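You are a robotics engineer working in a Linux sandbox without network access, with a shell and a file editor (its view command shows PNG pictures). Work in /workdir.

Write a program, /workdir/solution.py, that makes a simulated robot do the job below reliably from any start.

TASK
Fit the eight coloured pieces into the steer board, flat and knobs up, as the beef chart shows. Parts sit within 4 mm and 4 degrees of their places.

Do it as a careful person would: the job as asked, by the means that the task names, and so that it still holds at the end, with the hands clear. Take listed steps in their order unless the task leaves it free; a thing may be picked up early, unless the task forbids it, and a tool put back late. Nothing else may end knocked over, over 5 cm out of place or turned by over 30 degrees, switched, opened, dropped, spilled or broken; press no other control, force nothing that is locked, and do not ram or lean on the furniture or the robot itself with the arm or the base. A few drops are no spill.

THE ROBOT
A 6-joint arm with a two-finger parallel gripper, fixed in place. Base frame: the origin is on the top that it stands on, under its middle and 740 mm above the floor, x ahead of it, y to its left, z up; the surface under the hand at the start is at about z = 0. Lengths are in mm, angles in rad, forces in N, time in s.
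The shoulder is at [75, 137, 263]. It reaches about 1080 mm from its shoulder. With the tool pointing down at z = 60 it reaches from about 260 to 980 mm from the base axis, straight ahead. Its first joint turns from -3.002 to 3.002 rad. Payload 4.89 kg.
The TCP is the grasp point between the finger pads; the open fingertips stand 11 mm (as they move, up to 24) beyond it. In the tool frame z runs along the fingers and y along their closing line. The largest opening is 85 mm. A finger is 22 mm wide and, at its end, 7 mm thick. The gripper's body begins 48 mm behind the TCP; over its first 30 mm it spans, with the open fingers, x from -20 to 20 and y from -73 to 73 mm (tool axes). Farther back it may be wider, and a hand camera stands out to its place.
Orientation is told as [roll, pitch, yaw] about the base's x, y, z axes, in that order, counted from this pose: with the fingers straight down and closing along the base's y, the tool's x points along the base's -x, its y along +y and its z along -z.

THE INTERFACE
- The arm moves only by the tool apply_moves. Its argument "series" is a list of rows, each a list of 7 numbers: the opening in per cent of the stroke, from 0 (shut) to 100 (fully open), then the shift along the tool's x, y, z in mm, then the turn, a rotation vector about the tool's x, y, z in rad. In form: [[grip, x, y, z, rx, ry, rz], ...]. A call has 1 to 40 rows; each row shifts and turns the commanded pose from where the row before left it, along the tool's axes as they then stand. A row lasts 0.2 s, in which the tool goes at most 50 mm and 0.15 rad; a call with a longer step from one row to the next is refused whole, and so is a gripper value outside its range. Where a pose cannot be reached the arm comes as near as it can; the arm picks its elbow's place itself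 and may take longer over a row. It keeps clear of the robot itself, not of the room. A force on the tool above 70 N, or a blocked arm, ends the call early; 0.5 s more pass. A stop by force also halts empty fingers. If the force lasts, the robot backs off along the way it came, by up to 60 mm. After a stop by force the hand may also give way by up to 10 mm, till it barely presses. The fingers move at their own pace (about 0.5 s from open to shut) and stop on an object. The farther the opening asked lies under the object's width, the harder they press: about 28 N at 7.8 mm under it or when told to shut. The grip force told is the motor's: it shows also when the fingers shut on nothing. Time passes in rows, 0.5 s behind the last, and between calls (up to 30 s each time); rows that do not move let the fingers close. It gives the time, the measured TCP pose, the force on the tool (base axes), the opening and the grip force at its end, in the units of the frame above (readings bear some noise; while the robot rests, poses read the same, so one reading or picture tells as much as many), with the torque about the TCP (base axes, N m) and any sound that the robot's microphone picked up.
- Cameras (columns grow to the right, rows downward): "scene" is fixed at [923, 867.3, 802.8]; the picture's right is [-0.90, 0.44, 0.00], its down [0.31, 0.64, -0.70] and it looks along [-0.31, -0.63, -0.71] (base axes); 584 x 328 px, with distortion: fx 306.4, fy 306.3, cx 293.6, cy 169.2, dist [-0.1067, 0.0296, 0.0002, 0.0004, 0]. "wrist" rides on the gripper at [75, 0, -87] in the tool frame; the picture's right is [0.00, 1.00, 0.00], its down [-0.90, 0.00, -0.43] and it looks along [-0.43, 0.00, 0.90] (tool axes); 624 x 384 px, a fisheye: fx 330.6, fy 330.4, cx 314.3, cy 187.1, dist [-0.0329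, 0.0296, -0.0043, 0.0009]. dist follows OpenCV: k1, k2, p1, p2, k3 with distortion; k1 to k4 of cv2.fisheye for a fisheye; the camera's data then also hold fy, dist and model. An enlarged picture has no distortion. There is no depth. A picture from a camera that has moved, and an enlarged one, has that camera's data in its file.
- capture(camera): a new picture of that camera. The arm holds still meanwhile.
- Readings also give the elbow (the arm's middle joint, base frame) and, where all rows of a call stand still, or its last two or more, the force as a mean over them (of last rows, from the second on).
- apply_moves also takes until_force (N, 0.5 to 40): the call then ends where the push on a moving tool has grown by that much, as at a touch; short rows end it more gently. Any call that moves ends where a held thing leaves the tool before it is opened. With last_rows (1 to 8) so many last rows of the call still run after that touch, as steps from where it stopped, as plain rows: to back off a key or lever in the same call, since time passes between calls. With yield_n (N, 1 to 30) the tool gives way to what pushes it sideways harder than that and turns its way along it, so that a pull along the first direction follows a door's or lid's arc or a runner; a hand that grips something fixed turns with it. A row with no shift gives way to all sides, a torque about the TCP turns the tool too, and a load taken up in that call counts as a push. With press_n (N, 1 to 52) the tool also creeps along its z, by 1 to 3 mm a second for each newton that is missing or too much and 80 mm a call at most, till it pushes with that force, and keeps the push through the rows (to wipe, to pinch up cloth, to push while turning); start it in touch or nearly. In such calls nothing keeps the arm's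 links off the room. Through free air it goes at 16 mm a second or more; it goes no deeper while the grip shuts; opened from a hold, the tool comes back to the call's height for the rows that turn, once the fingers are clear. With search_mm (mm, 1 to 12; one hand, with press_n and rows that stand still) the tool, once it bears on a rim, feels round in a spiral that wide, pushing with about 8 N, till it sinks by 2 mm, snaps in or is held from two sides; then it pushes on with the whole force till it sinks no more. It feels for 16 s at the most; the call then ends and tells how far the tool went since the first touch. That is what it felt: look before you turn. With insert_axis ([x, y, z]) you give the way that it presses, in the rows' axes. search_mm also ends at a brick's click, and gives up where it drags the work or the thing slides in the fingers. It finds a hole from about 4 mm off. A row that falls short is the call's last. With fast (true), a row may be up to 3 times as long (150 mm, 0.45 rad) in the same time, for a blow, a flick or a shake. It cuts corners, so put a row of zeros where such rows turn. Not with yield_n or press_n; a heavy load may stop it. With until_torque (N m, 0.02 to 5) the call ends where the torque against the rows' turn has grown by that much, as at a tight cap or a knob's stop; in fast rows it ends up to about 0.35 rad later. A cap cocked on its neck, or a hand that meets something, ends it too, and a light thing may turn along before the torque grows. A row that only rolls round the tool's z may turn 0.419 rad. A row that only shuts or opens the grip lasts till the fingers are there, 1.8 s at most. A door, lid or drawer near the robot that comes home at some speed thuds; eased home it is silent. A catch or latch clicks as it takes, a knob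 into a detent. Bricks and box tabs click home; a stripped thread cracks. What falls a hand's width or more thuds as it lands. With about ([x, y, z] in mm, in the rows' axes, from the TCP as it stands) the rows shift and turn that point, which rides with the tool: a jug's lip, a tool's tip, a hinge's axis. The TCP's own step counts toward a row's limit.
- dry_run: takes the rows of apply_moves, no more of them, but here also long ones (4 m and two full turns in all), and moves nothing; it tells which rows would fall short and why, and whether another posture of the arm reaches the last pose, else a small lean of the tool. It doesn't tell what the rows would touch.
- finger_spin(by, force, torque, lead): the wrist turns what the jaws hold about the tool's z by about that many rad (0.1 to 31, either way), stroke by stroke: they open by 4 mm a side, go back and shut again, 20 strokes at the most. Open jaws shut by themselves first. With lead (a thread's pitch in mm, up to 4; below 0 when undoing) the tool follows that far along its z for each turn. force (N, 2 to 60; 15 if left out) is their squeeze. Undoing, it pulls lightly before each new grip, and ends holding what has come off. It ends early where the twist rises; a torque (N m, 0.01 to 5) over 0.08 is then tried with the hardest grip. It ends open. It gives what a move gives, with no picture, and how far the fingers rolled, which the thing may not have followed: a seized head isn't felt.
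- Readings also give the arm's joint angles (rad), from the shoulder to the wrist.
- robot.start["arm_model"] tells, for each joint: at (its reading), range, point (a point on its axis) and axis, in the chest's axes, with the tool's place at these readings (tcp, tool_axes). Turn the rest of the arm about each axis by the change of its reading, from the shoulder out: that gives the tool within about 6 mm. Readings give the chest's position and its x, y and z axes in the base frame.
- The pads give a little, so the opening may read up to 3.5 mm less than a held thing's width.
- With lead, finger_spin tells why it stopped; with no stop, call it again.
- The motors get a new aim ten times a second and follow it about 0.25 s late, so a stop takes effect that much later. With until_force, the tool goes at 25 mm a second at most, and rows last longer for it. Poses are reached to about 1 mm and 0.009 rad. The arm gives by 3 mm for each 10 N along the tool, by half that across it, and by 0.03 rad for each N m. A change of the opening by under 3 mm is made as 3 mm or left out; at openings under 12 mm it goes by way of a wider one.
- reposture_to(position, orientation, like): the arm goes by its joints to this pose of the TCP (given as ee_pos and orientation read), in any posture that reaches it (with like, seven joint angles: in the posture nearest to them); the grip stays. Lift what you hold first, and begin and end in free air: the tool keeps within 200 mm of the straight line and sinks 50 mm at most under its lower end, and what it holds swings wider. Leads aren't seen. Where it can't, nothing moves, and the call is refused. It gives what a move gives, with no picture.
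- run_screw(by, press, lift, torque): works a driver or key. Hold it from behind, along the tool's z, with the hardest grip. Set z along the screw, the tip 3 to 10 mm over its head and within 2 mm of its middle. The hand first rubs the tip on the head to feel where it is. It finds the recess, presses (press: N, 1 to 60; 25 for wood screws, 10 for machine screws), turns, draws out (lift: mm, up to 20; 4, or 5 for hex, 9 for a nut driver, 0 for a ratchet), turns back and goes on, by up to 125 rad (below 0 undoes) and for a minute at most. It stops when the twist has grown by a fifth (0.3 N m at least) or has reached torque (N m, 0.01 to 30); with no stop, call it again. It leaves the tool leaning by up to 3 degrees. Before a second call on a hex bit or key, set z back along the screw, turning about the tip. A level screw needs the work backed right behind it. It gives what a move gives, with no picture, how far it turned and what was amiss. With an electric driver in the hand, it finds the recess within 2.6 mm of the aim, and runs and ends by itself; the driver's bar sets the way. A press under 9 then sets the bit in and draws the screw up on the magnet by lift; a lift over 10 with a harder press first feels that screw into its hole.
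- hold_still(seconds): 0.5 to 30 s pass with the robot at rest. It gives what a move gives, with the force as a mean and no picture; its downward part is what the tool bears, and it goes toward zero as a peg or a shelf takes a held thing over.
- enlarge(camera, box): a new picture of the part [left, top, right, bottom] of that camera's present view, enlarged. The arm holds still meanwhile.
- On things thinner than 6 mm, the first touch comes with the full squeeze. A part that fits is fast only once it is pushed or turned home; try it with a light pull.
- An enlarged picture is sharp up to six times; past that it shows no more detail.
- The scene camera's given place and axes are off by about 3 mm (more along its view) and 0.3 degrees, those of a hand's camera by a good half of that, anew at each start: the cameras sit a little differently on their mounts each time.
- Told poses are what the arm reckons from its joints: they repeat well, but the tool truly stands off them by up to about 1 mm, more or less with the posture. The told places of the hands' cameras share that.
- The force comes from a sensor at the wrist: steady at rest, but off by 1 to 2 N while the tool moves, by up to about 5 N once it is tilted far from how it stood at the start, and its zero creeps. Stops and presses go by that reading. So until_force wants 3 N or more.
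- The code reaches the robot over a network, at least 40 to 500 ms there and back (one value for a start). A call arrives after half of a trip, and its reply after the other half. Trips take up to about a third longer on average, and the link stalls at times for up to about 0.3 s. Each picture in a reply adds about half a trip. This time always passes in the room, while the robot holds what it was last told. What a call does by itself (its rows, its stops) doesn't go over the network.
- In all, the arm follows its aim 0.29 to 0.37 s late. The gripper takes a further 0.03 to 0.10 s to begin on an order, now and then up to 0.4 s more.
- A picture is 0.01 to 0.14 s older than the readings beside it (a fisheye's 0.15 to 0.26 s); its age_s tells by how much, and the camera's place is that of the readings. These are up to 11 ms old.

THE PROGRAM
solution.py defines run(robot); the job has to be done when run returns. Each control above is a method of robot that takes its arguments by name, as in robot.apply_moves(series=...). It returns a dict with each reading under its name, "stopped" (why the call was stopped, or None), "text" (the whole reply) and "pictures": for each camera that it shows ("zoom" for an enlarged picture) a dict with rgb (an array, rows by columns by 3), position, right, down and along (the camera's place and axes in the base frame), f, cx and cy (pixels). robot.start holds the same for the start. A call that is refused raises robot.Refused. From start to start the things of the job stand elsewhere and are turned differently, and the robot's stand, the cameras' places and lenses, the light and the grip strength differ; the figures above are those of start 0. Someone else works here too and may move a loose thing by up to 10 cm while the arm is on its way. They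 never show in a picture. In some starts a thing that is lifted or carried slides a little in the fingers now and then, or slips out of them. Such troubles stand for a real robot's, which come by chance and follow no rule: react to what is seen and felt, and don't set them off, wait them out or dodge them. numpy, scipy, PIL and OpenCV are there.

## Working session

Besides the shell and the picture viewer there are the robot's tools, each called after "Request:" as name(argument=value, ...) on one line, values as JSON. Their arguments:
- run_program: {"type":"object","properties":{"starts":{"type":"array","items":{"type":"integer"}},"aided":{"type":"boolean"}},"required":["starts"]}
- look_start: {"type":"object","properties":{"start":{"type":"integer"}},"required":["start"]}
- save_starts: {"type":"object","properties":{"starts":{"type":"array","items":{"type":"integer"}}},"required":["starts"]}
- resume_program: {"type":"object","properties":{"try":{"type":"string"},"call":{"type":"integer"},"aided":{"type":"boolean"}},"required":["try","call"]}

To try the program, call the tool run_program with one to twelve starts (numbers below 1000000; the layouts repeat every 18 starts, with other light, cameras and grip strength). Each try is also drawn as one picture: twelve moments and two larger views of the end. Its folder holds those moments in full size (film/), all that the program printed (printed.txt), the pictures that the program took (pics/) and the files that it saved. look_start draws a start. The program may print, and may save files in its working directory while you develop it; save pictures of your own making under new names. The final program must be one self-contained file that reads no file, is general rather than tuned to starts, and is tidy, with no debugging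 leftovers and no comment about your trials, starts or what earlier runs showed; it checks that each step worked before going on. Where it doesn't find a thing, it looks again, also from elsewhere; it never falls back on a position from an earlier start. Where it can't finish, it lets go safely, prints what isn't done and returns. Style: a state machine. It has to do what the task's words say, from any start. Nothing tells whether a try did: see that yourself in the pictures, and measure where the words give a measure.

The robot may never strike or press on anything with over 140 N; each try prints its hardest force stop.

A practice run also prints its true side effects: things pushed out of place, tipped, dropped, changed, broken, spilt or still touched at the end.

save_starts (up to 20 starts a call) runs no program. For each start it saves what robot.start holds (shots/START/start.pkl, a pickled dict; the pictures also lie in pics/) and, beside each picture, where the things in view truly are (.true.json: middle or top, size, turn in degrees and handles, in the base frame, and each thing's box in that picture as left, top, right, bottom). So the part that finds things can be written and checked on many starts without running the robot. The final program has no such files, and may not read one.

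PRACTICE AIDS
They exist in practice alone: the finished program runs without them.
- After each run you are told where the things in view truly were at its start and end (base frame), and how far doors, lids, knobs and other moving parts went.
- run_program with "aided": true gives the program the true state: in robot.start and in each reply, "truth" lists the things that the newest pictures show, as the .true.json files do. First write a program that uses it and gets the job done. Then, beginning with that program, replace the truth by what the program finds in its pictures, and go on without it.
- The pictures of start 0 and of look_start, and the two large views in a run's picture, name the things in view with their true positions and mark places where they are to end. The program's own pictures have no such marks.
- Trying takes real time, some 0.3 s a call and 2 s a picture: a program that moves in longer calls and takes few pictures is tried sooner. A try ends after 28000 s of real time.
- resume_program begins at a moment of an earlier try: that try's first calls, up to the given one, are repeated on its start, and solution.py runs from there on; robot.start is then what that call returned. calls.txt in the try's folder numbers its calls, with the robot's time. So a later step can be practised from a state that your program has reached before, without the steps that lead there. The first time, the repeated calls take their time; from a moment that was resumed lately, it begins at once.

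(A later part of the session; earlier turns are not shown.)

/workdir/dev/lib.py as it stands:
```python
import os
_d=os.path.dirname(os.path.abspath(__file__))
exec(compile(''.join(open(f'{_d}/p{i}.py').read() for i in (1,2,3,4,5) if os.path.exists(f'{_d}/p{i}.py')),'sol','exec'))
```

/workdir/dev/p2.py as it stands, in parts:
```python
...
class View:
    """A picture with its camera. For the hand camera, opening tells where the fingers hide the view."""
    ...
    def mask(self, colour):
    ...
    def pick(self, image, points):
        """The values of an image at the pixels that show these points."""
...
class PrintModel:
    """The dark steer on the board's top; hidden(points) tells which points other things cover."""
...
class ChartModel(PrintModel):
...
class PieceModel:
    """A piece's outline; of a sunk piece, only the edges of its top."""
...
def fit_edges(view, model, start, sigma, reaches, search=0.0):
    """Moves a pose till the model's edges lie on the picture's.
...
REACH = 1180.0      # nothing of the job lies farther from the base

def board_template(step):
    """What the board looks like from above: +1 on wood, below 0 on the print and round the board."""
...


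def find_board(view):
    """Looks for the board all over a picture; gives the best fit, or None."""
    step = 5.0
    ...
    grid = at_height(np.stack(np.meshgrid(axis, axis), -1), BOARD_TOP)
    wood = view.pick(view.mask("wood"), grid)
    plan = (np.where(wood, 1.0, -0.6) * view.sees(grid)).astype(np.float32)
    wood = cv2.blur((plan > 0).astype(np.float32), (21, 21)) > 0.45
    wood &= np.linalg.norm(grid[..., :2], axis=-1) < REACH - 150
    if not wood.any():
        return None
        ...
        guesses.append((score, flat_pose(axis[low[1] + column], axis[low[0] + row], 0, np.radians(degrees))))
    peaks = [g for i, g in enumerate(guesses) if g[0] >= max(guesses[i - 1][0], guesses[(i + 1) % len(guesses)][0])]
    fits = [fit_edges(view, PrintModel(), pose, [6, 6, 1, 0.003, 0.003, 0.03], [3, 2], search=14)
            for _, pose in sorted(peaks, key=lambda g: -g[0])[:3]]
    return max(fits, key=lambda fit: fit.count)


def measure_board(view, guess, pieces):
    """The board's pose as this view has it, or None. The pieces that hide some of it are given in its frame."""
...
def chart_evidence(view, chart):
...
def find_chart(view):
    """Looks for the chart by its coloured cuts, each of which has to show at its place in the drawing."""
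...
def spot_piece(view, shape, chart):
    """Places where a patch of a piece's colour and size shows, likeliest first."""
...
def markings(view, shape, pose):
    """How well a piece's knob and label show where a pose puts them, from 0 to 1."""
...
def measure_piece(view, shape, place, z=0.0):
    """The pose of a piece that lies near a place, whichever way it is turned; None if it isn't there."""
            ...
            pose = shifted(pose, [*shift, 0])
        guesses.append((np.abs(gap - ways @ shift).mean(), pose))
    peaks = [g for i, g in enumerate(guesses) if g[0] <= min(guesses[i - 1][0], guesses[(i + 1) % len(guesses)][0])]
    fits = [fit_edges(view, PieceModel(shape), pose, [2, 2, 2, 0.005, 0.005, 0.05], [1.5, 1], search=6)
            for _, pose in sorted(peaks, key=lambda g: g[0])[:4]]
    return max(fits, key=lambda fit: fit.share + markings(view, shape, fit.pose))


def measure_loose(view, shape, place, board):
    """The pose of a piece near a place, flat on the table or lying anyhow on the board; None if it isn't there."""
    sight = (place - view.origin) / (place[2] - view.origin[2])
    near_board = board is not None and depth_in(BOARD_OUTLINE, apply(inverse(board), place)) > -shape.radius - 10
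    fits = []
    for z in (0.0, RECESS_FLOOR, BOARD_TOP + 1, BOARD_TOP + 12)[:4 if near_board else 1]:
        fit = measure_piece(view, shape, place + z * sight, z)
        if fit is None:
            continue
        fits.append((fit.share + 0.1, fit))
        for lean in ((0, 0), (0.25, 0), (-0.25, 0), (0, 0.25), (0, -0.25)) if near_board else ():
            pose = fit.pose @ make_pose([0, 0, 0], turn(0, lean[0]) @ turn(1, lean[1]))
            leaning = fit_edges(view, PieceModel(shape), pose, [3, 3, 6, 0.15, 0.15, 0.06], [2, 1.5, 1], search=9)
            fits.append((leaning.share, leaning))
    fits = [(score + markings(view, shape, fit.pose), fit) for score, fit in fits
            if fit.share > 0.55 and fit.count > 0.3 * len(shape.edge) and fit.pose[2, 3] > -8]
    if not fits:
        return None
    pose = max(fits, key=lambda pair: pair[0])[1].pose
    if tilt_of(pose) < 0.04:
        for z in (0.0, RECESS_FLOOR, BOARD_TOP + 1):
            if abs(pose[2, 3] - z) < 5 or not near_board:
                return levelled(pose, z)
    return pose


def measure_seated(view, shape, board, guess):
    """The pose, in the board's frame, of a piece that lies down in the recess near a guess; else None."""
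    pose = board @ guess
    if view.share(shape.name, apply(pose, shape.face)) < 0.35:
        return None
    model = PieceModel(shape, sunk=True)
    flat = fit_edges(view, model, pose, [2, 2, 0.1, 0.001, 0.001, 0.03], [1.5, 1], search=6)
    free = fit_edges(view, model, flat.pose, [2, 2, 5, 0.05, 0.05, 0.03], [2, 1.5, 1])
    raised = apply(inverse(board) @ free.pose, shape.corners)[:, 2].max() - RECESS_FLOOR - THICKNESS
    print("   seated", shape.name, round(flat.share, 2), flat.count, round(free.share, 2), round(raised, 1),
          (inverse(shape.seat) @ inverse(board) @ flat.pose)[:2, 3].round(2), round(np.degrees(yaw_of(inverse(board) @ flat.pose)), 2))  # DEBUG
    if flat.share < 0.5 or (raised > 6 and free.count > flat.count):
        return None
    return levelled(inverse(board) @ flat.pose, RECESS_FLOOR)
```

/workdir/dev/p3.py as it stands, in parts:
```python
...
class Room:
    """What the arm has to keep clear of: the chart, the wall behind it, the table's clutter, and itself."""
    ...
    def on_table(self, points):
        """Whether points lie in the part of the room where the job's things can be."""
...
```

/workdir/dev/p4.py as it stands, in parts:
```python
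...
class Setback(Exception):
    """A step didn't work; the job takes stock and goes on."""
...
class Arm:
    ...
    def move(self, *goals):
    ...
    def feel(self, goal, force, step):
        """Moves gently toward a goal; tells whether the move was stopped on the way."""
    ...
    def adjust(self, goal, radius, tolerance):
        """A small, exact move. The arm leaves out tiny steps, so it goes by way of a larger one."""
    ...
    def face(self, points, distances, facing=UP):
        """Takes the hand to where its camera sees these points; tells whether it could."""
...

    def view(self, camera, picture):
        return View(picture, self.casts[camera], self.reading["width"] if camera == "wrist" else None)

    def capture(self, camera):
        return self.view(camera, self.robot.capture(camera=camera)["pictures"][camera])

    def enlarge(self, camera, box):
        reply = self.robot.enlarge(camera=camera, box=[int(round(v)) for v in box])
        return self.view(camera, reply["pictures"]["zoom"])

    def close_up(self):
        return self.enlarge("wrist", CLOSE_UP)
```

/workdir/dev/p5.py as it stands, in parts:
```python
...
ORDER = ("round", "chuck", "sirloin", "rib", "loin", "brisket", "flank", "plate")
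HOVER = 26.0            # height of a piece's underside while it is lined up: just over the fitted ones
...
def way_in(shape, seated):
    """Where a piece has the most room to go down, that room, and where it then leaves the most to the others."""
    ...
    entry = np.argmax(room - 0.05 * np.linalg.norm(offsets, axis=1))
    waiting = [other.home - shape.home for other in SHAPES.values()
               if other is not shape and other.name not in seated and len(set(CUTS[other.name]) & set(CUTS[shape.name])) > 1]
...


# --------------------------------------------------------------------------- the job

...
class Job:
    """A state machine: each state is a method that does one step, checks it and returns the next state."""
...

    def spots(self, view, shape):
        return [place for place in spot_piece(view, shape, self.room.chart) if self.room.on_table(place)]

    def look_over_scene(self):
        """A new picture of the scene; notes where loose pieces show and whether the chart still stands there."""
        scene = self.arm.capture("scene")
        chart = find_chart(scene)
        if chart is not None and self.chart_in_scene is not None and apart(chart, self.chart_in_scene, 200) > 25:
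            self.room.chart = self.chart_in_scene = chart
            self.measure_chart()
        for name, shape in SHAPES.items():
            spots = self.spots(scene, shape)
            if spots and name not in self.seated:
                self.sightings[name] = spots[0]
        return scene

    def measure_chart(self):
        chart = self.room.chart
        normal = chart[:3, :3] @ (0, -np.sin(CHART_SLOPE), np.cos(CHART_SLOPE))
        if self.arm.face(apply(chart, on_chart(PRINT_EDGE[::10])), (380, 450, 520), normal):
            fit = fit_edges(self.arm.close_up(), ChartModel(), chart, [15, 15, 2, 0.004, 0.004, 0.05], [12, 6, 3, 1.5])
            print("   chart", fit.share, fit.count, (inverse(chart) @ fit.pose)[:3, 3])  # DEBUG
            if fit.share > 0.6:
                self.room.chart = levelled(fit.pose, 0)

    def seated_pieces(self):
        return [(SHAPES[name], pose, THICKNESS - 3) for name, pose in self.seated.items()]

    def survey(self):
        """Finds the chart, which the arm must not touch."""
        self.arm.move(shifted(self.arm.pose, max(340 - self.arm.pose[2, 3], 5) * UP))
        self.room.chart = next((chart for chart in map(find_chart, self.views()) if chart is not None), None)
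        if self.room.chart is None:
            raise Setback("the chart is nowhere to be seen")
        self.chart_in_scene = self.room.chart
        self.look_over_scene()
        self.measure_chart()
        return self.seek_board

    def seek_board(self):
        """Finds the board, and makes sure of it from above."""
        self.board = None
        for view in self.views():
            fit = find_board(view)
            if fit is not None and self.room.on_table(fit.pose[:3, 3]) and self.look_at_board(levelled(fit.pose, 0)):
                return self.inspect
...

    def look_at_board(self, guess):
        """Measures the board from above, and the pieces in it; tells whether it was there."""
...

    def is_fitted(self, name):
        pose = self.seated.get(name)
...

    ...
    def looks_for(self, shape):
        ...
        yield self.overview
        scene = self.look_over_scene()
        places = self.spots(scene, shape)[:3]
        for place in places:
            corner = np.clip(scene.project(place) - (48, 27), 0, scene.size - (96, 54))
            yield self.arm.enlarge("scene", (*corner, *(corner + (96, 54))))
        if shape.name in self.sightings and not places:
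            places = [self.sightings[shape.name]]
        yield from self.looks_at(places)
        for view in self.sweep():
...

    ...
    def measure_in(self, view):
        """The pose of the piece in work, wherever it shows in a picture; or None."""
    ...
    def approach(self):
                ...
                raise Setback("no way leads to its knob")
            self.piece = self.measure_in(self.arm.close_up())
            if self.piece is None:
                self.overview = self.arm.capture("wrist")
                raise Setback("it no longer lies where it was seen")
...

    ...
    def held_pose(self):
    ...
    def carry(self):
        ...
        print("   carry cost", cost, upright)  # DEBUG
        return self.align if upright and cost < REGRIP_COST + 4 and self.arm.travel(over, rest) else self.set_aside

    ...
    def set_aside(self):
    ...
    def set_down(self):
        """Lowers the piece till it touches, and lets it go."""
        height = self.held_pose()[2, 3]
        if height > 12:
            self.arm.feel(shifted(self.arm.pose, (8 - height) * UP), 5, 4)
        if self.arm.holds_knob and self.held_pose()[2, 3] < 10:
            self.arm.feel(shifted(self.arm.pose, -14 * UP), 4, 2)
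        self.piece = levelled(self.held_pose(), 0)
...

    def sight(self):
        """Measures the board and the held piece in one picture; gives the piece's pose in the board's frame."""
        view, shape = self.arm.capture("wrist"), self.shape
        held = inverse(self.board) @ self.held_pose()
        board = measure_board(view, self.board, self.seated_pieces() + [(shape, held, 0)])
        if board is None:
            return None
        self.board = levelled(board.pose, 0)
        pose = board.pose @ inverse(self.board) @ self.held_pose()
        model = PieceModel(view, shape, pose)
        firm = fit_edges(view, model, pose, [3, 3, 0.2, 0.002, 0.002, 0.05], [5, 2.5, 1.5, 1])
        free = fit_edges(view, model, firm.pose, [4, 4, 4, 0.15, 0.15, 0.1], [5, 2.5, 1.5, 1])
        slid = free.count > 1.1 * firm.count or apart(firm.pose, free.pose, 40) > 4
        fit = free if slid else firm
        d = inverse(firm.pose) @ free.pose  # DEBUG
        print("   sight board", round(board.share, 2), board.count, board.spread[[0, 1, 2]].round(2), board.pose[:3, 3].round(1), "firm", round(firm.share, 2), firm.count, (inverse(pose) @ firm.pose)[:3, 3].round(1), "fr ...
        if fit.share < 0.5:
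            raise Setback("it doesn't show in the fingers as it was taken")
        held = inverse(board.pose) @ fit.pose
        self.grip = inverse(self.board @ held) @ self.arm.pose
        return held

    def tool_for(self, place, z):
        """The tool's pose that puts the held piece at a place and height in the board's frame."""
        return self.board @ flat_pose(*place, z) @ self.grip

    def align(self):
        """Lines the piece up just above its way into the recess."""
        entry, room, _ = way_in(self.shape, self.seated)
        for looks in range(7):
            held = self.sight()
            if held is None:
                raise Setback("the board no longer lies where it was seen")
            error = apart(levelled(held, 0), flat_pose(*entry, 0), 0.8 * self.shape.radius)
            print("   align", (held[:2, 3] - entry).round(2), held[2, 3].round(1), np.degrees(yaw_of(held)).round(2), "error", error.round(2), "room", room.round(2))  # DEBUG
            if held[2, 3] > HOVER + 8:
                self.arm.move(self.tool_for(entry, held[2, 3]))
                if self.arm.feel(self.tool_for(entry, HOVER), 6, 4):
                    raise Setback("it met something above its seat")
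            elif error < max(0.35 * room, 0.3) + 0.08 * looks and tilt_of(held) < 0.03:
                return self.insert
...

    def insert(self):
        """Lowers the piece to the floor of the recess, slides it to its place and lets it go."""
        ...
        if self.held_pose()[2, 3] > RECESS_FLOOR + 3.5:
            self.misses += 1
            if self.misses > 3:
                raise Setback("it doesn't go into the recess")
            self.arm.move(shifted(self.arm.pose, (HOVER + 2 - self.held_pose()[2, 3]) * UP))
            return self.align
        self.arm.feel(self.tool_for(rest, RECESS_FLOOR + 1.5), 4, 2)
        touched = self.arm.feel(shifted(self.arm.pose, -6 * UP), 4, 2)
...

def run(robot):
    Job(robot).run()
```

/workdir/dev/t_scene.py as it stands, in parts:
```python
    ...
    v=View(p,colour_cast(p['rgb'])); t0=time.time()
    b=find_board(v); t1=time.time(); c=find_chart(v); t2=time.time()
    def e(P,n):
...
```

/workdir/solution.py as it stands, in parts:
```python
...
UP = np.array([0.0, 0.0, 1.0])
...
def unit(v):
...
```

```bash
cd /workdir; head -120 runs/011_start0/printed.txt; cat shots/0/pics/000_scene.true.json | head -c 3000
```

```text
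[0] survey None
   chart 0.9974842767295597 793 [ 4.5339957  -0.06985077 -1.30231643]
[6] seek_board None
   board 0.84 887 [585.6 188.9  -0.6] 139.55
[14] inspect None
[14] find round
[14] approach round
   grip [225. -10.] 0.0 0.5 False [896.9 370.6   0. ] [-134.5    0. ]
   grip [230. -10.] 0.0 -1.0 True [893.5 368.9   0. ] [-134.9    0. ]
[20] grasp round
   width 15.7 [0.7, -0.2, 0.1] [ 0.3  0.1 -0.6]
[30] carry round
   carry cost 0.010939875352172838 True
[36] align round
   sight board 0.92 571 [0.09 0.05 0.13] [586.7 188.6  -0.6] firm 0.76 133 [ 2.   0.3 -0.1] free 0.74 [0.  0.  0.1] [-0.3 -1.   0.2] False
   align [ 3.87 -0.64] 53.9 0.01 error 3.92 room 1.1
   sight board 0.84 467 [0.09 0.05 0.11] [ 5.865e+02  1.886e+02 -5.000e-01] firm 0.62 108 [ 0.1  0.4 -0.2] free 0.62 [-0.2  0.1 -0.5] [-0.3 -0.1  0.4] False
   align [ 0.56 -0.07] 25.7 -0.14 error 0.7 room 1.1
   sight board 0.84 467 [0.09 0.05 0.11] [586.5 188.8  -0.7] firm 0.67 118 [-0.1 -0.1 -0.1] free 0.67 [-0.2 -0.1 -0.3] [-0.4 -0.2  0.3] False
   align [ 0.3  -0.37] 25.9 -0.26 error 0.72 room 1.1
   sight board 0.83 468 [0.09 0.05 0.11] [586.5 188.9  -0.6] firm 0.62 108 [ 0.2 -0.1  0. ] free 0.61 [-0.   0.1  0. ] [-0.3 -0.1  0.2] False
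   align [-0.39  0.34] 26.1 0.43 error 0.93 room 1.1
   sight board 0.82 461 [0.09 0.05 0.11] [ 5.865e+02  1.889e+02 -4.000e-01] firm 0.63 111 [ 0.1  0.1 -0. ] free 0.63 [-0.1  0.  -0.1] [-0.2  0.   0.1] False
   align [-0.18  0.31] 25.8 -0.01 error 0.37 room 1.1
[48] insert round
   down 11.8 None [-0.1, -0.5, -0.7]
   floor True 9.5 [1.0, 0.2, -0.1] rest [0.4 0. ]
[60] check round
   board 0.91 851 [585.6 189.1  -0.7] 139.55
   seated round 1.0 262 1.0 -0.8 [ 0.45 -0.68] -0.14
[63] inspect round
[63] find chuck
[63] approach chuck
   grip [220.  28.] 0.0 1.7 False [ 216.1 -121.6    0. ] [91.4  0. ]
   grip [220.  28.] 0.0 0.2 True [ 213.9 -125.3    0. ] [91.3  0. ]
[71] grasp chuck
   width 15.7 [1.2, -0.8, -0.8] [ 0.  -0.1  0.6]
[82] carry chuck
   carry cost 0.0022983769338989703 True
[88] align chuck
   sight board 0.85 496 [0.09 0.07 0.12] [585.9 189.2  -0.6] firm 1.0 136 [ 1.  -0.3 -0.1] free 1.0 [0.  0.1 0.1] [ 0.6 -0.3  0. ] False
   align [-1.5   2.59] 55.2 -0.23 error 3.16 room 2.69
   sight board 0.83 423 [0.09 0.07 0.11] [ 5.861e+02  1.890e+02 -4.000e-01] firm 1.0 136 [-0.3 -0.1  0.1] free 1.0 [ 0.1 -0.   0.2] [-0.1 -0.5  0. ] False
   align [0.36 0.27] 26.0 0.18 error 0.58 room 2.69
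[92] insert chuck
   down 12.1 None [0.6, 0.2, -0.9]
   floor True 10.2 [0.9, -0.7, -0.3] rest [-0.4  0.2]
[105] check chuck
   board 0.94 834 [585.6 189.   -0.7] 139.53
   seated chuck 1.0 228 1.0 0.8 [-0.29  0.06] 0.08
   seated round 1.0 262 1.0 -0.8 [ 0.43 -0.63] -0.16
[109] inspect chuck
[109] find sirloin
[109] approach sirloin
   grip [295.  10.] 0.0 0.6 False [334.7  73.9   0. ] [57.8  0. ]
   grip [295.  10.] 0.0 -0.9 True [333.4  70.9   0. ] [57.7  0. ]
[115] grasp sirloin
   width 15.7 [0.5, -0.6, -0.2] [ 0.7  0.  -0.3]
[126] carry sirloin
   carry cost 0.10493565475203444 True
[131] align sirloin
   sight board 0.91 561 [0.07 0.06 0.09] [585.4 188.7  -0.8] firm 0.62 55 [ 1.4  0.7 -0.1] free 0.64 [ 0.2 -0.2 -0.6] [-0.5 -0.1 -0.1] False
   align [3.25 3.03] 55.4 -0.8 error 5.0 room 3.05
   sight board 0.9 462 [0.07 0.07 0.09] [585.5 188.8  -0.7] firm 0.52 47 [-0.3  2.2 -0. ] free 0.52 [-0.1 -0.1  0.1] [-0.9 -0.1 -0.4] False
   align [0.39 1.83] 26.2 -0.21 error 2.02 room 3.05
   sight board 0.88 457 [0.07 0.07 0.09] [585.5 188.5  -0.8] firm 0.52 47 [ 0.2 -0.3  0. ] free 0.56 [-0.1 -1.3 -0.2] [-0.8  0.7 -0.4] False
   align [ 0.03 -0.4 ] 25.9 0.25 error 0.57 room 3.05
[138] insert sirloin
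   down 11.9 None [0.1, 0.1, 0.2]
   floor True 10.0 [0.3, 0.4, 0.6] rest [0.8 0.4]
[151] check sirloin
   board 0.89 747 [585.6 189.3  -0.8] 139.54
   seated chuck 1.0 228 1.0 0.2 [-0.35  0.23] 0.07
   seated sirloin 1.0 196 1.0 -0.7 [ 0.54 -1.69] -0.06
   seated round 1.0 262 1.0 -0.7 [ 0.44 -0.64] -0.15
[154] inspect sirloin
[154] find rib
[194] approach rib
   grip [185.   0.] 0.0 0.4 False [ 402.5 -112.4    0. ] [158.9   0. ]
   grip [175.   0.] 0.0 -1.1 True [ 402.4 -111.2    0. ] [158.8   0. ]
[199] grasp rib
   width 15.7 [0.6, -1.0, 0.6] [ 0.5 -0.6 -0.5]
[210] carry rib
   carry cost 0.08210340450723527 True
[214] align rib
   sight board 0.78 334 [0.12 0.07 0.11] [587.1 188.2  -0.7] firm 1.0 110 [-0.3  0.4  0. ] free 1.0 [ 0.1 -0.  -0. ] [-0.2 -0.4  0.1] False
   align [-0.75  2.67] 56.0 -0.28 error 2.95 room 3.0
   sight board 0.87 332 [0.11 0.07 0.12] [ 5.869e+02  1.881e+02 -5.000e-01] firm 1.0 111 [ 0.2 -0.   0. ] free 1.0 [ 0.1 -0.1 -0.2] [-0.7 -1.2  0.3] False
   align [0.06 0.54] 25.8 0.27 error 0.71 room 3.0
[219] insert rib
   down 12.3 None [0.1, 0.7, -0.9]
   floor True 9.7 [0.5, 0.1, 0.2] rest [-0.8  0.4]
[231] check rib
   board 0.88 800 [586.6 187.3  -0.8] 139.55
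   seated chuck 0.96 214 1.0 2.5 [-0.54  0.01] 0.14
   seated rib 1.0 165 1.0 1.0 [-0.63  0.04] -0.09
   seated sirloin 1.0 183 1.0 -0.5 [ 0.48 -1.61] -0.29
   seated round 1.0 262 1.0 -1.2 [ 0.49 -0.32] -0.2
[236] inspect rib
[236] find loin
[236] approach loin
   grip [120.   0.] 0.0 0.5 False [811.6 264.2   0. ] [-102.1    0. ]
   grip [115.   0.] 0.0 -1.0 True [809.9 263.    0. ] [-102.1    0. ]
[245] grasp loin
   width 0.0 [0.7, -0.3, -0.2] [ 0.1 -0.4 -0.2]
Setback with the loin: the fingers missed the knob
[253] recover loin
[262] check loin
   board 0.85 724 [585.6 189.2  -0.7] 139.55
   seated chuck 0.98 223 0.96 -0.5 [-0.63  0.23] 0.22
   seated rib 1.0 193 1.0 -0.2 [-0.73  0.39] -0.03
   seated sirloin 1.0 196 1.0 -0.8 [ 0.54 -1.65] -0.08
   seated round 1.0 262 1.0 -0.7 [ 0.44 -0.6 ] -0.16
[265] inspect loin
[265] find loin
[265] approach loin
   grip [220.  10.] 0.0 1.0 False [861.8 191.4   0. ] [-96.   0.]
   grip [220.  10.] 0.0 -0.6 True [857.8 188.2   0. ] [-95.9   0. ]
[274] grasp loin
   width 15.7 [-0.2, 0.0, 0.6] [-0.2 -0.5  0.3]
{"time_s": 0.0, "things": [{"name": "steer board", "centre": [587.0, 188.0, 10.0], "size": [390.0, 250.0, 20.0], "yaw": 140.0, "tilt": 0, "foot_top_z": [0.0, 20.0], "box": [230, 143, 353, 214]}, {"name": "chuck piece", "centre": [220.0, -129.0, 16.0], "size": [74.0, 77.0, 32.0], "yaw": 91.0, "tilt": 0, "foot_top_z": [0.0, 32.0], "box": [326, 100, 346, 113]}, {"name": "rib piece", "centre": [404.0, -107.0, 16.0], "size": [50.0, 73.0, 32.0], "yaw": 159.0, "tilt": 0, "foot_top_z": [0.0, 32.0], "box": [296, 112, 309, 125]}, {"name": "loin piece", "centre": [804.0, 262.0, 16.0], "size": [52.0, 66.0, 32.0], "yaw": -102.0, "tilt": 0, "foot_top_z": [0.0, 32.0], "box": [233, 203, 255, 222]}, {"name": "sirloin piece", "centre": [340.0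, 66.0, 16.0], "size": [50.0, 78.0, 32.0], "yaw": 58.0, "tilt": 0, "foot_top_z": [0.0, 32.0], "box": [326, 131, 345, 143]}, {"name": "round piece", "centre": [890.0, 372.0, 16.0], "size": [57.0, 122.0, 32.0], "yaw": -135.0, "tilt": 0, "foot_top_z": [0.0, 32.0], "box": [208, 238, 250, 261]}, {"name": "flank piece", "centre": [801.0, 509.0, 16.0], "size": [73.0, 58.0, 32.0], "yaw": -114.0, "tilt": 0, "foot_top_z": [0.0, 32.0], "box": [265, 263, 287, 291]}, {"name": "plate piece", "centre": [1029.0, 281.0, 16.0], "size": [69.0, 59.0, 32.0], "yaw": 38.0, "tilt": 0, "foot_top_z": [0.0, 32.0], "box": [160, 230, 190, 255]}, {"name": "brisket piece", "centre": [333.0, -326.0, 16.0], "size": [61.0, 54.0, 32.0], "yaw": -148.0, "tilt": 0, "foot_top_z": [0.0, 32.0], "box": [287, 86, 303, 95]}, {"name": "beef chart", "centre": [866.0, -23.0, 133.0], "size": [420.0, 193.0, 265.0], "yaw": -132.0, "tilt": 0, "foot_top_z": [0.0, 265.0], "box": [132, 72, 249, 213]}]}
```

```bash
cd /workdir/dev; python - <<'E'
import re
s=open('p2.py').read()
s=s.replace('''def find_board(view):
    """Looks for the board all over a picture; gives the best fit, or None."""''','''def find_board(view, on_table):
    """Looks for the board wherever a picture shows the table; gives the best fit, or None."""''')
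s=s.replace('''    wood = view.pick(view.mask("wood"), grid)
''','''    wood = view.pick(view.mask("wood") & (view.hsv[..., 2] > 0.4), grid)
''')
s=s.replace('''    wood &= np.linalg.norm(grid[..., :2], axis=-1) < REACH - 150
''','''    wood &= (np.linalg.norm(grid[..., :2], axis=-1) < REACH - 150) & on_table(grid)
''')
s=s.replace('''    peaks = [g for i, g in enumerate(guesses) if g[0] >= max(guesses[i - 1][0], guesses[(i + 1) % len(guesses)][0])]
    fits = [fit_edges(view, PrintModel(), pose, [6, 6, 1, 0.003, 0.003, 0.03], [3, 2], search=14)
            for _, pose in sorted(peaks, key=lambda g: -g[0])[:3]]
    return max(fits, key=lambda fit: fit.count)''','''    fits = [fit_edges(view, PrintModel(), pose, [6, 6, 1, 0.003, 0.003, 0.03], [3, 2], search=14)
            for pose in best_turns(guesses, 3)]
    return max(fits, key=lambda fit: fit.count)''')
s=s.replace('''        guesses.append((np.abs(gap - ways @ shift).mean(), pose))
    peaks = [g for i, g in enumerate(guesses) if g[0] <= min(guesses[i - 1][0], guesses[(i + 1) % len(guesses)][0])]
    fits = [fit_edges(view, PieceModel(shape), pose, [2, 2, 2, 0.005, 0.005, 0.05], [1.5, 1], search=6)
            for _, pose in sorted(peaks, key=lambda g: g[0])[:4]]''','''        guesses.append((-np.abs(gap - ways @ shift).mean(), pose))
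    fits = [fit_edges(view, PieceModel(shape), pose, [2, 2, 2, 0.005, 0.005, 0.05], [1.5, 1], search=6)
            for pose in best_turns(guesses, 4)]''')
s=s.replace('''def board_template(step):''','''def best_turns(guesses, count):
    """Of (score, pose) pairs that go once round the circle, the poses at the highest peaks."""
    scores = np.array([score for score, _ in guesses])
    peaks = np.flatnonzero((scores >= np.roll(scores, 1)) & (scores >= np.roll(scores, -1)))
    return [guesses[i][1] for i in peaks[np.argsort(-scores[peaks])[:count]]]


def board_template(step):''')
open('p2.py','w').write(s)
s=open('t_scene.py').read()
s=s.replace("b=find_board(v); t1=time.time(); c=find_chart(v); t2=time.time()","c=find_chart(v); t1=time.time(); room=Room();room.chart=c; b=find_board(v,room.on_table); t2=time.time()")
open('t_scene.py','w').write(s)
E
python t_scene.py
```

```text
0 board [2. 1.] -0.5 0.74 chart [3. 2.] -0.5 7.2 0.3 0.5 ch[9] ri[5] lo[5] si[6] ro[5] fl[8] pl[4] br[3]
1 board [ 7. -4.] -0.0 0.72 chart at [ 785. -116.] -140 7.3 0.2 0.6 ch[5] ri[9] lo[4] si[7] ro[4] fl[6] pl[6] br[8]
2 board [-2.  0.] 0.6 0.68 chart [-1.  0.] -0.2 7.4 0.2 0.6 ch[4] ri[1] lo[1] si[1] ro[2] fl[2] pl[4] br[3]
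3 board [10. -6.] 0.3 0.71 chart [12. -7.] -0.1 7.4 0.2 0.6 ch[8] ri[14] lo[8] si[8] ro[9] fl[7] pl[9] br[15]
4 board [-4.  2.] 0.0 0.79 chart at [ -71. -583.] 90 7.7 0.2 0.5 ch[5] ri[2] lo[4] si[3] ro[1] fl[4] pl[2] br[6]
5 board [ 5. -5.] 0.7 0.72 chart [ 6. -7.] 0.2 7.3 0.2 0.5 ch[8] ri[10] lo[7] si[8] ro[5] fl[4] pl[6] br[8]
6 board [-4. -7.] 0.5 0.78 chart [-3. -8.] 0.9 7.4 0.3 0.7 ch[8] ri[9] lo[4] si[10] ro[1] fl[4] pl[2] br[5]
7 board [9. 1.] -0.6 0.78 chart at [ 609. -598.] 179 7.3 0.2 0.5 ch[12] ri[10] lo[6] si[11] ro[8] fl[12] pl[6] br[16]
8 board [-1.  4.] 0.4 0.78 chart [1. 4.] -0.1 7.3 0.2 0.5 ch[7] ri[5] lo[3] si[5] ro[5] fl[7] pl[4] br[4]
9 board [5. 2.] 0.4 0.73 chart [4. 2.] -0.5 7.5 0.2 0.6 ch[8] ri[8] lo[6] si[8] ro[7] fl[3] pl[7] br[7]
10 board [-10.  -3.] -0.2 0.73 chart [-11.  -4.] 0.0 7.2 0.2 0.6 ch[11] ri[11] lo[7] si[12, 39] ro[6] fl[9] pl[7] br[13]
11 board [-9. -5.] -0.6 0.72 chart [-12.  -7.] 0.3 7.1 0.2 0.5 ch[15] ri[15] lo[8] si[7] ro[8] fl[5] pl[7] br[8]
12 board [-6. -5.] -0.3 0.75 chart [-3. -6.] -0.0 7.5 0.2 0.5 ch[8] ri[7] lo[6] si[8] ro[7] fl[6] pl[7] br[8]
13 board [ 7. -5.] 0.2 0.75 chart at [ 741. -200.] -137 7.1 0.2 0.6 ch[6] ri[9] lo[6] si[11] ro[7] fl[2] pl[8] br[12]
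14 board [ 1. -2.] -0.3 0.74 chart [ 3. -3.] 0.0 7.5 0.2 0.5 ch[4] ri[3] lo[2] si[4] ro[0] fl[4] pl[1] br[3]
15 board [-7. -5.] -0.3 0.77 chart [-7. -6.] 0.2 7.7 0.2 0.6 ch[11] ri[7] lo[] si[8] ro[39] fl[13] pl[13] br[12]
16 board [ 1. -0.] 0.1 0.76 chart [-1.  3.] 0.0 7.5 0.2 0.5 ch[7] ri[1] lo[4] si[5] ro[7] fl[3] pl[4] br[1]
17 board [3. 0.] -0.3 0.75 chart at [606. 261.] -47 7.7 0.2 0.5 ch[5] ri[3] lo[2] si[2] ro[39] fl[4] pl[6] br[7]
```

```bash
cd /workdir/dev; python - <<'E'
s=open('p2.py').read()
old=s[s.index('def measure_loose('):s.index('def measure_seated(')]
new='''def measure_loose(view, shape, place, board):
    """The pose of a piece near a place, flat on the table or lying anyhow on things; None if it isn't there."""
    sight = (place - view.origin) / (place[2] - view.origin[2])
    near_board = board is not None and depth_in(BOARD_OUTLINE, apply(inverse(board), place)) > -shape.radius - 10
    levels = (0.0, RECESS_FLOOR, BOARD_TOP + 1, BOARD_TOP + 12) if near_board else (0.0, THICKNESS)
    fits = []
    for z in levels:
        fit = measure_piece(view, shape, place + z * sight, z)
        if fit is None:
            continue
        fits.append((fit.share + 0.1, fit))
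        if z == 0 and not near_board and fit.share > 0.8:
            break
        for lean in ((0, 0), (0.25, 0), (-0.25, 0), (0, 0.25), (0, -0.25)):
            pose = fit.pose @ make_pose([0, 0, 0], turn(0, lean[0]) @ turn(1, lean[1]))
            leaning = fit_edges(view, PieceModel(shape), pose, [3, 3, 6, 0.15, 0.15, 0.06], [2, 1.5, 1], search=9)
            fits.append((leaning.share, leaning))
    fits = [(score + markings(view, shape, fit.pose), fit) for score, fit in fits
            if fit.share > 0.55 and fit.count > 0.3 * len(shape.edge) and fit.pose[2, 3] > -8]
    if not fits:
        return None
    pose = max(fits, key=lambda pair: pair[0])[1].pose
    print("   loose", shape.name, [(round(a, 2), round(f.share, 2)) for a, f in fits][:4], pose[:3, 3].round(1), np.degrees(tilt_of(pose)).round(1))  # DEBUG
    if tilt_of(pose) < 0.04:
        for z in levels:
            if abs(pose[2, 3] - z) < 5 or not near_board:
                return levelled(pose, z)
    return pose


def measure_held(view, shape, expected):
    """The fit of the piece in the fingers, and whether it has tipped or sunk in them; or None."""
    model = PieceModel(shape)
    kept = fit_edges(view, model, expected, [0.5, 0.5, 0.2, 0.002, 0.002, 0.005], [1, 1])
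    firm = fit_edges(view, model, expected, [2, 2, 0.2, 0.002, 0.002, 0.03], [1.5, 1], search=7)
    free = fit_edges(view, model, expected, [4, 4, 4, 0.12, 0.12, 0.1], [2, 1.5, 1], search=14)
    print("   held", *[f"{f.share:.2f}/{f.count} {(inverse(expected) @ f.pose)[:3, 3].round(1)} {np.degrees(rotation_between(expected, f.pose)).round(1)}" for f in (kept, firm, free)])  # DEBUG
    firm = firm if firm.count > kept.count else kept
    slid = free.count > 1.15 * firm.count
    fit = free if slid else firm
    return (fit, slid) if fit.share > 0.55 else None


'''
s=s.replace(old,new)
open('p2.py','w').write(s)

s=open('p5.py').read()
old=s[s.index('    waiting = [other.home - shape.home'):s.index('# --------------------------------------------------------------------------- the job')]
new='''    beyond = shape.edge + shape.home + 3 * shape.normal
    open_sides = np.any([(depth_in(other.cut, beyond) > 0) & (name not in seated) for name, other in SHAPES.items()], 0)
    away = -unit(shape.normal[open_sides].sum(0))
    wish = offsets @ away - 0.4 * (offsets**2).sum(1) - 10 * np.maximum(0.6 - room, 0)
    rest = np.argmax(wish) if open_sides.any() else entry
    return shape.home + offsets[entry], room[entry], shape.home + offsets[rest]


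'''
s=s.replace(old,new)

old=s[s.index('    def spots(self'):s.index('    def seated_pieces(')]
new='''    def spots(self, view, shape):
        """Where on the table a picture may show a piece; from afar, the board's lettering is left out."""
        places = [place for place in spot_piece(view, shape, self.room.chart) if self.room.on_table(place)]
        if view.opening is None and self.board is not None:
            return [place for place in places if depth_in(BOARD_OUTLINE, apply(inverse(self.board), place)) < -12]
        return places

    def look_over_scene(self):
        """A new picture of the scene; notes where loose pieces show and whether the chart has been moved."""
        scene = self.arm.capture("scene")
        chart = find_chart(scene)
        if chart is not None and chart_evidence(scene, chart) > chart_evidence(scene, self.chart_in_scene) + 2:
            self.room.chart = self.chart_in_scene = chart
            self.measure_chart()
        self.note_spots(scene)
        return scene

    def note_spots(self, view):
        for name, shape in SHAPES.items():
            spots = self.spots(view, shape)
            if spots and name not in self.seated:
                self.sightings[name] = spots[0]

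    def measure_chart(self):
        chart = self.room.chart
        normal = chart[:3, :3] @ (0, -np.sin(CHART_SLOPE), np.cos(CHART_SLOPE))
        if self.arm.face(apply(chart, on_chart(PRINT_EDGE[::10])), (380, 450, 520), normal):
            fit = fit_edges(self.arm.close_up(), ChartModel(), chart, [10, 10, 2, 0.004, 0.004, 0.03], [3, 1.5], 25)
            print("   chart", fit.share, fit.count, (inverse(chart) @ fit.pose)[:3, 3])  # DEBUG
            if fit.share > 0.6:
                self.room.chart = levelled(fit.pose, 0)

'''
s=s.replace(old,new)
s=s.replace('''        self.chart_in_scene = self.room.chart
        self.look_over_scene()
        self.measure_chart()
        return self.seek_board
''','''        self.chart_in_scene = self.room.chart
        scene = self.arm.capture("scene")
        fit = find_board(scene, self.room.on_table)
        self.board = fit and levelled(fit.pose, 0)
        self.note_spots(scene)
        self.measure_chart()
        return self.check
''')
s=s.replace("fit = find_board(view)\n            if fit is not None and self.room.on_table(fit.pose[:3, 3]) and self","fit = find_board(view, self.room.on_table)\n            if fit is not None and self")
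old=s[s.index('    def look_at_board('):s.index('    def is_fitted(')]
new='''    def board_in(self, view, guess, pieces):
        """The board as a near view has it, where it was guessed to be or else anywhere; or None."""
        fit = measure_board(view, guess, pieces)
        if fit is None:
            fit = find_board(view, self.room.on_table)
            fit = fit and measure_board(view, fit.pose, pieces)
        return fit

    def look_at_board(self, guess):
        """Measures the board from above, and the pieces in it; tells whether it was there."""
        if not self.arm.face(apply(guess, at_height(grid_in(RIM, 20, -12), BOARD_TOP)), (260, 300, 350)):
            return False
        view = self.overview = self.arm.close_up()
        fit = self.board_in(view, guess, self.seated_pieces())
        if fit is None:
            return False
        self.board = levelled(fit.pose, 0)
        print("   board", round(fit.share, 2), fit.count, fit.pose[:3, 3].round(1), np.degrees(yaw_of(fit.pose)).round(2))  # DEBUG
        poses = {name: measure_seated(view, shape, fit.pose, shape.seat) for name, shape in SHAPES.items()}
        self.seated = {name: pose for name, pose in poses.items() if pose is not None}
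        return True

'''
s=s.replace(old,new)
s=s.replace('''        scene = self.look_over_scene()
        places = self.spots(scene, shape)[:3]
''','''        remembered = self.sightings.get(shape.name)
        scene = self.look_over_scene()
        places = self.spots(scene, shape)[:3]
''')
s=s.replace('''        if shape.name in self.sightings and not places:
            places = [self.sightings[shape.name]]
''','''        if remembered is not None and all(np.linalg.norm(place - remembered) > 50 for place in places):
            places.insert(0, remembered)
''')
old=s[s.index('    def sight(self)'):s.index('    def insert(self)')]
new='''    def sight(self):
        """Measures the board and the held piece in one picture, which cancels the camera's own errors.

        Gives the piece's pose in the board's frame, and whether it or the board is not as it was.
        """
        view, shape = self.arm.capture("wrist"), self.shape
        expected = inverse(self.board) @ self.held_pose()
        board = self.board_in(view, self.board, self.seated_pieces() + [(shape, expected, 0)])
        DUMP.append(dict(kind="sight", view=self.arm.last, cast=self.arm.casts["wrist"], width=view.opening, shape=shape.name, held=self.held_pose(), board=self.board, seated=dict(self.seated), tool=self.arm.pose, truth=self.arm.truth, time=self.arm.reading["time"]))  # DEBUG
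        if board is None:
            raise Setback("the board no longer lies where it was seen")
        moved = apart(self.board, levelled(board.pose, 0), 150) > 6
        self.board = levelled(board.pose, 0)
        print("   sight board", round(board.share, 2), board.count, board.pose[:3, 3].round(1))  # DEBUG
        found = measure_held(view, shape, board.pose @ inverse(self.board) @ self.held_pose())
        if found is None:
            raise Setback("it doesn't show in the fingers as it was taken")
        held = inverse(board.pose) @ found[0].pose
        self.grip = inverse(self.board @ held) @ self.arm.pose
        return held, moved or found[1]

    def tool_for(self, place, z):
        """The tool's pose that puts the held piece at a place and height in the board's frame."""
        return self.board @ flat_pose(*place, z) @ self.grip

    def raise_piece(self, z):
        """Lifts the held piece straight up, till its lowest corner is at height z."""
        lowest = apply(self.held_pose(), self.shape.corners)[:, 2].min()
        self.arm.move(shifted(self.arm.pose, max(z - lowest, 3) * UP))

    def lower(self):
        """Brings the piece down to just above its way into the recess, once it is seen to hang level."""
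        entry, _, _ = way_in(self.shape, self.seated)
        for _ in range(4):
            held, changed = self.sight()
            if np.linalg.norm(held[:2, 3] - entry) > 25:
                return self.carry
            self.arm.move(self.tool_for(entry, CARRY))
            if not changed:
                if self.arm.feel(self.tool_for(entry, HOVER), 6, 4):
                    raise Setback("it met something above its seat")
                return self.align
        raise Setback("it doesn't keep still in the fingers")

    def align(self):
        """Lines the piece up with its way into the recess."""
        entry, room, _ = way_in(self.shape, self.seated)
        radius = 0.8 * self.shape.radius
        for looks in range(6):
            held, changed = self.sight()
            error = apart(levelled(held, 0), flat_pose(*entry, 0), radius)
            print("   align", (held[:2, 3] - entry).round(2), held[2, 3].round(1), np.degrees(yaw_of(held)).round(2), "error", error.round(2), "room", room.round(2))  # DEBUG
            if changed or error > 4:
                break
            allowed = max(0.4 * room, 0.3) + 0.08 * looks
            if error < allowed:
                return self.insert
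            self.arm.adjust(self.tool_for(entry, HOVER), radius, allowed - 0.1)
        return self.try_again("it couldn't be lined up")

    def try_again(self, trouble):
        self.misses += 1
        if self.misses > 3:
            raise Setback(trouble)
        self.raise_piece(CARRY)
        return self.lower

'''
s=s.replace(old,new)
s=s.replace('''            self.misses += 1
            if self.misses > 3:
                raise Setback("it doesn't go into the recess")
            self.arm.move(shifted(self.arm.pose, (HOVER + 2 - self.held_pose()[2, 3]) * UP))
            return self.align
''','''            return self.try_again("it doesn't go into the recess")
''')
s=s.replace("return self.align if upright and","return self.lower if upright and")
s=s.replace('''            height = self.held_pose()[2, 3]
            self.arm.move(shifted(self.arm.pose, max(CARRY - height, 3) * UP))
            try:
                self.set_aside()
''','''            try:
                self.raise_piece(CARRY)
                self.set_aside()
''')
s=s.replace('''def run(robot):
    Job(robot).run()''','''DUMP = []  # DEBUG
def run(robot):
    np.set_printoptions(precision=2, suppress=True, linewidth=200)  # DEBUG
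    Job(robot).run()
    import pickle; pickle.dump(DUMP, open("dump.pkl", "wb"))  # DEBUG''')
s=s.replace('''            self.piece = self.measure_in(self.arm.close_up())
''','''            self.piece = self.measure_in(self.arm.close_up())
            DUMP.append(dict(kind="stand", view=self.arm.last, cast=self.arm.casts["wrist"], width=self.arm.reading["width"], shape=self.shape.name, piece=self.piece, board=self.board, chart=self.room.chart, truth=self.arm.truth))  # DEBUG
''')
s=s.replace('''        fit = self.board_in(view, guess, self.seated_pieces())
''','''        fit = self.board_in(view, guess, self.seated_pieces())
        DUMP.append(dict(kind="board", view=self.arm.last, cast=self.arm.casts["wrist"], width=view.opening, board=guess, seated=dict(self.seated), truth=self.arm.truth))  # DEBUG
''')
open('p5.py','w').write(s)
s=open('p4.py').read()
s=s.replace('''    def view(self, camera, picture):
        return View(picture, self.casts[camera], self.reading["width"] if camera == "wrist" else None)

    def capture(self, camera):
        return self.view(camera, self.robot.capture(camera=camera)["pictures"][camera])

    def enlarge(self, camera, box):
        reply = self.robot.enlarge(camera=camera, box=[int(round(v)) for v in box])
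        return self.view(camera, reply["pictures"]["zoom"])
''','''    def view(self, camera, picture):
        self.last = picture  # DEBUG
        return View(picture, self.casts[camera], self.reading["width"] if camera == "wrist" else None)

    def capture(self, camera):
        reply = self.robot.capture(camera=camera)
        self.truth = reply.get("truth")  # DEBUG
        return self.view(camera, reply["pictures"][camera])

    def enlarge(self, camera, box):
        reply = self.robot.enlarge(camera=camera, box=[int(round(v)) for v in box])
        self.truth = reply.get("truth")  # DEBUG
        return self.view(camera, reply["pictures"]["zoom"])
''')
open('p4.py','w').write(s)
E
cat > build.sh <<'E'
#!/bin/sh
cd /workdir/dev
if [ "$1" = final ]; then cat p[1-5].py | grep -v '# DEBUG' > ../solution.py; else cat p[1-5].py > ../solution.py; fi
python -m py_compile ../solution.py && wc -l ../solution.py
E
chmod +x build.sh
python - <<'E'
s=open('/workdir/dev/p2.py').read()
s=s.replace('''round(raised, 1),
          (inverse''','''round(raised, 1), (inverse''')
open('/workdir/dev/p2.py','w').write(s)
E
./build.sh; python - <<'E'
import sys; sys.path.insert(0,'/workdir/dev')
from lib import *
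np.set_printoptions(precision=2,suppress=True)
seated={}
for n in ORDER:
    e,r,rest=way_in(SHAPES[n],seated); print(n,e-SHAPES[n].home,round(r,2),rest-SHAPES[n].home); seated[n]=flat_pose(*rest,10)
E
grep -n "grip\[2" p5.py; python - <<'E'
import sys; sys.path.insert(0,'/workdir/dev')
from lib import *
for t in (-10,0,28): print(t,knob_grip(0.0,np.radians(t),0)[2,:3].round(2),knob_grip(2.0,np.radians(t),0)[2,:3].round(2))
E
```

```text
1569 ../solution.py
round [0. 0.] 1.1 [0.4 0. ]
chuck [ 2.2 -2. ] 2.69 [-0.4  0.2]
sirloin [-2.  -2.2] 3.05 [0.8 0.4]
rib [ 1.8 -2.2] 3.0 [-0.8  0.4]
loin [ 0.2 -1.8] 1.92 [0.  0.4]
brisket [2.8 0.2] 1.32 [-0.4  0. ]
flank [-0.4  0.2] 1.32 [0.8 0.2]
plate [0.  0.2] 1.3 [0.  0.2]
282:        upright = -0.3 < self.grip[2, 0] < 0.58 and abs(self.grip[2, 1]) < 0.3
-10 [-0.17  0.   -0.98] [-0.17  0.   -0.98]
0 [ 0.  0. -1.] [ 0.  0. -1.]
28 [ 0.47  0.   -0.88] [ 0.47  0.   -0.88]
```

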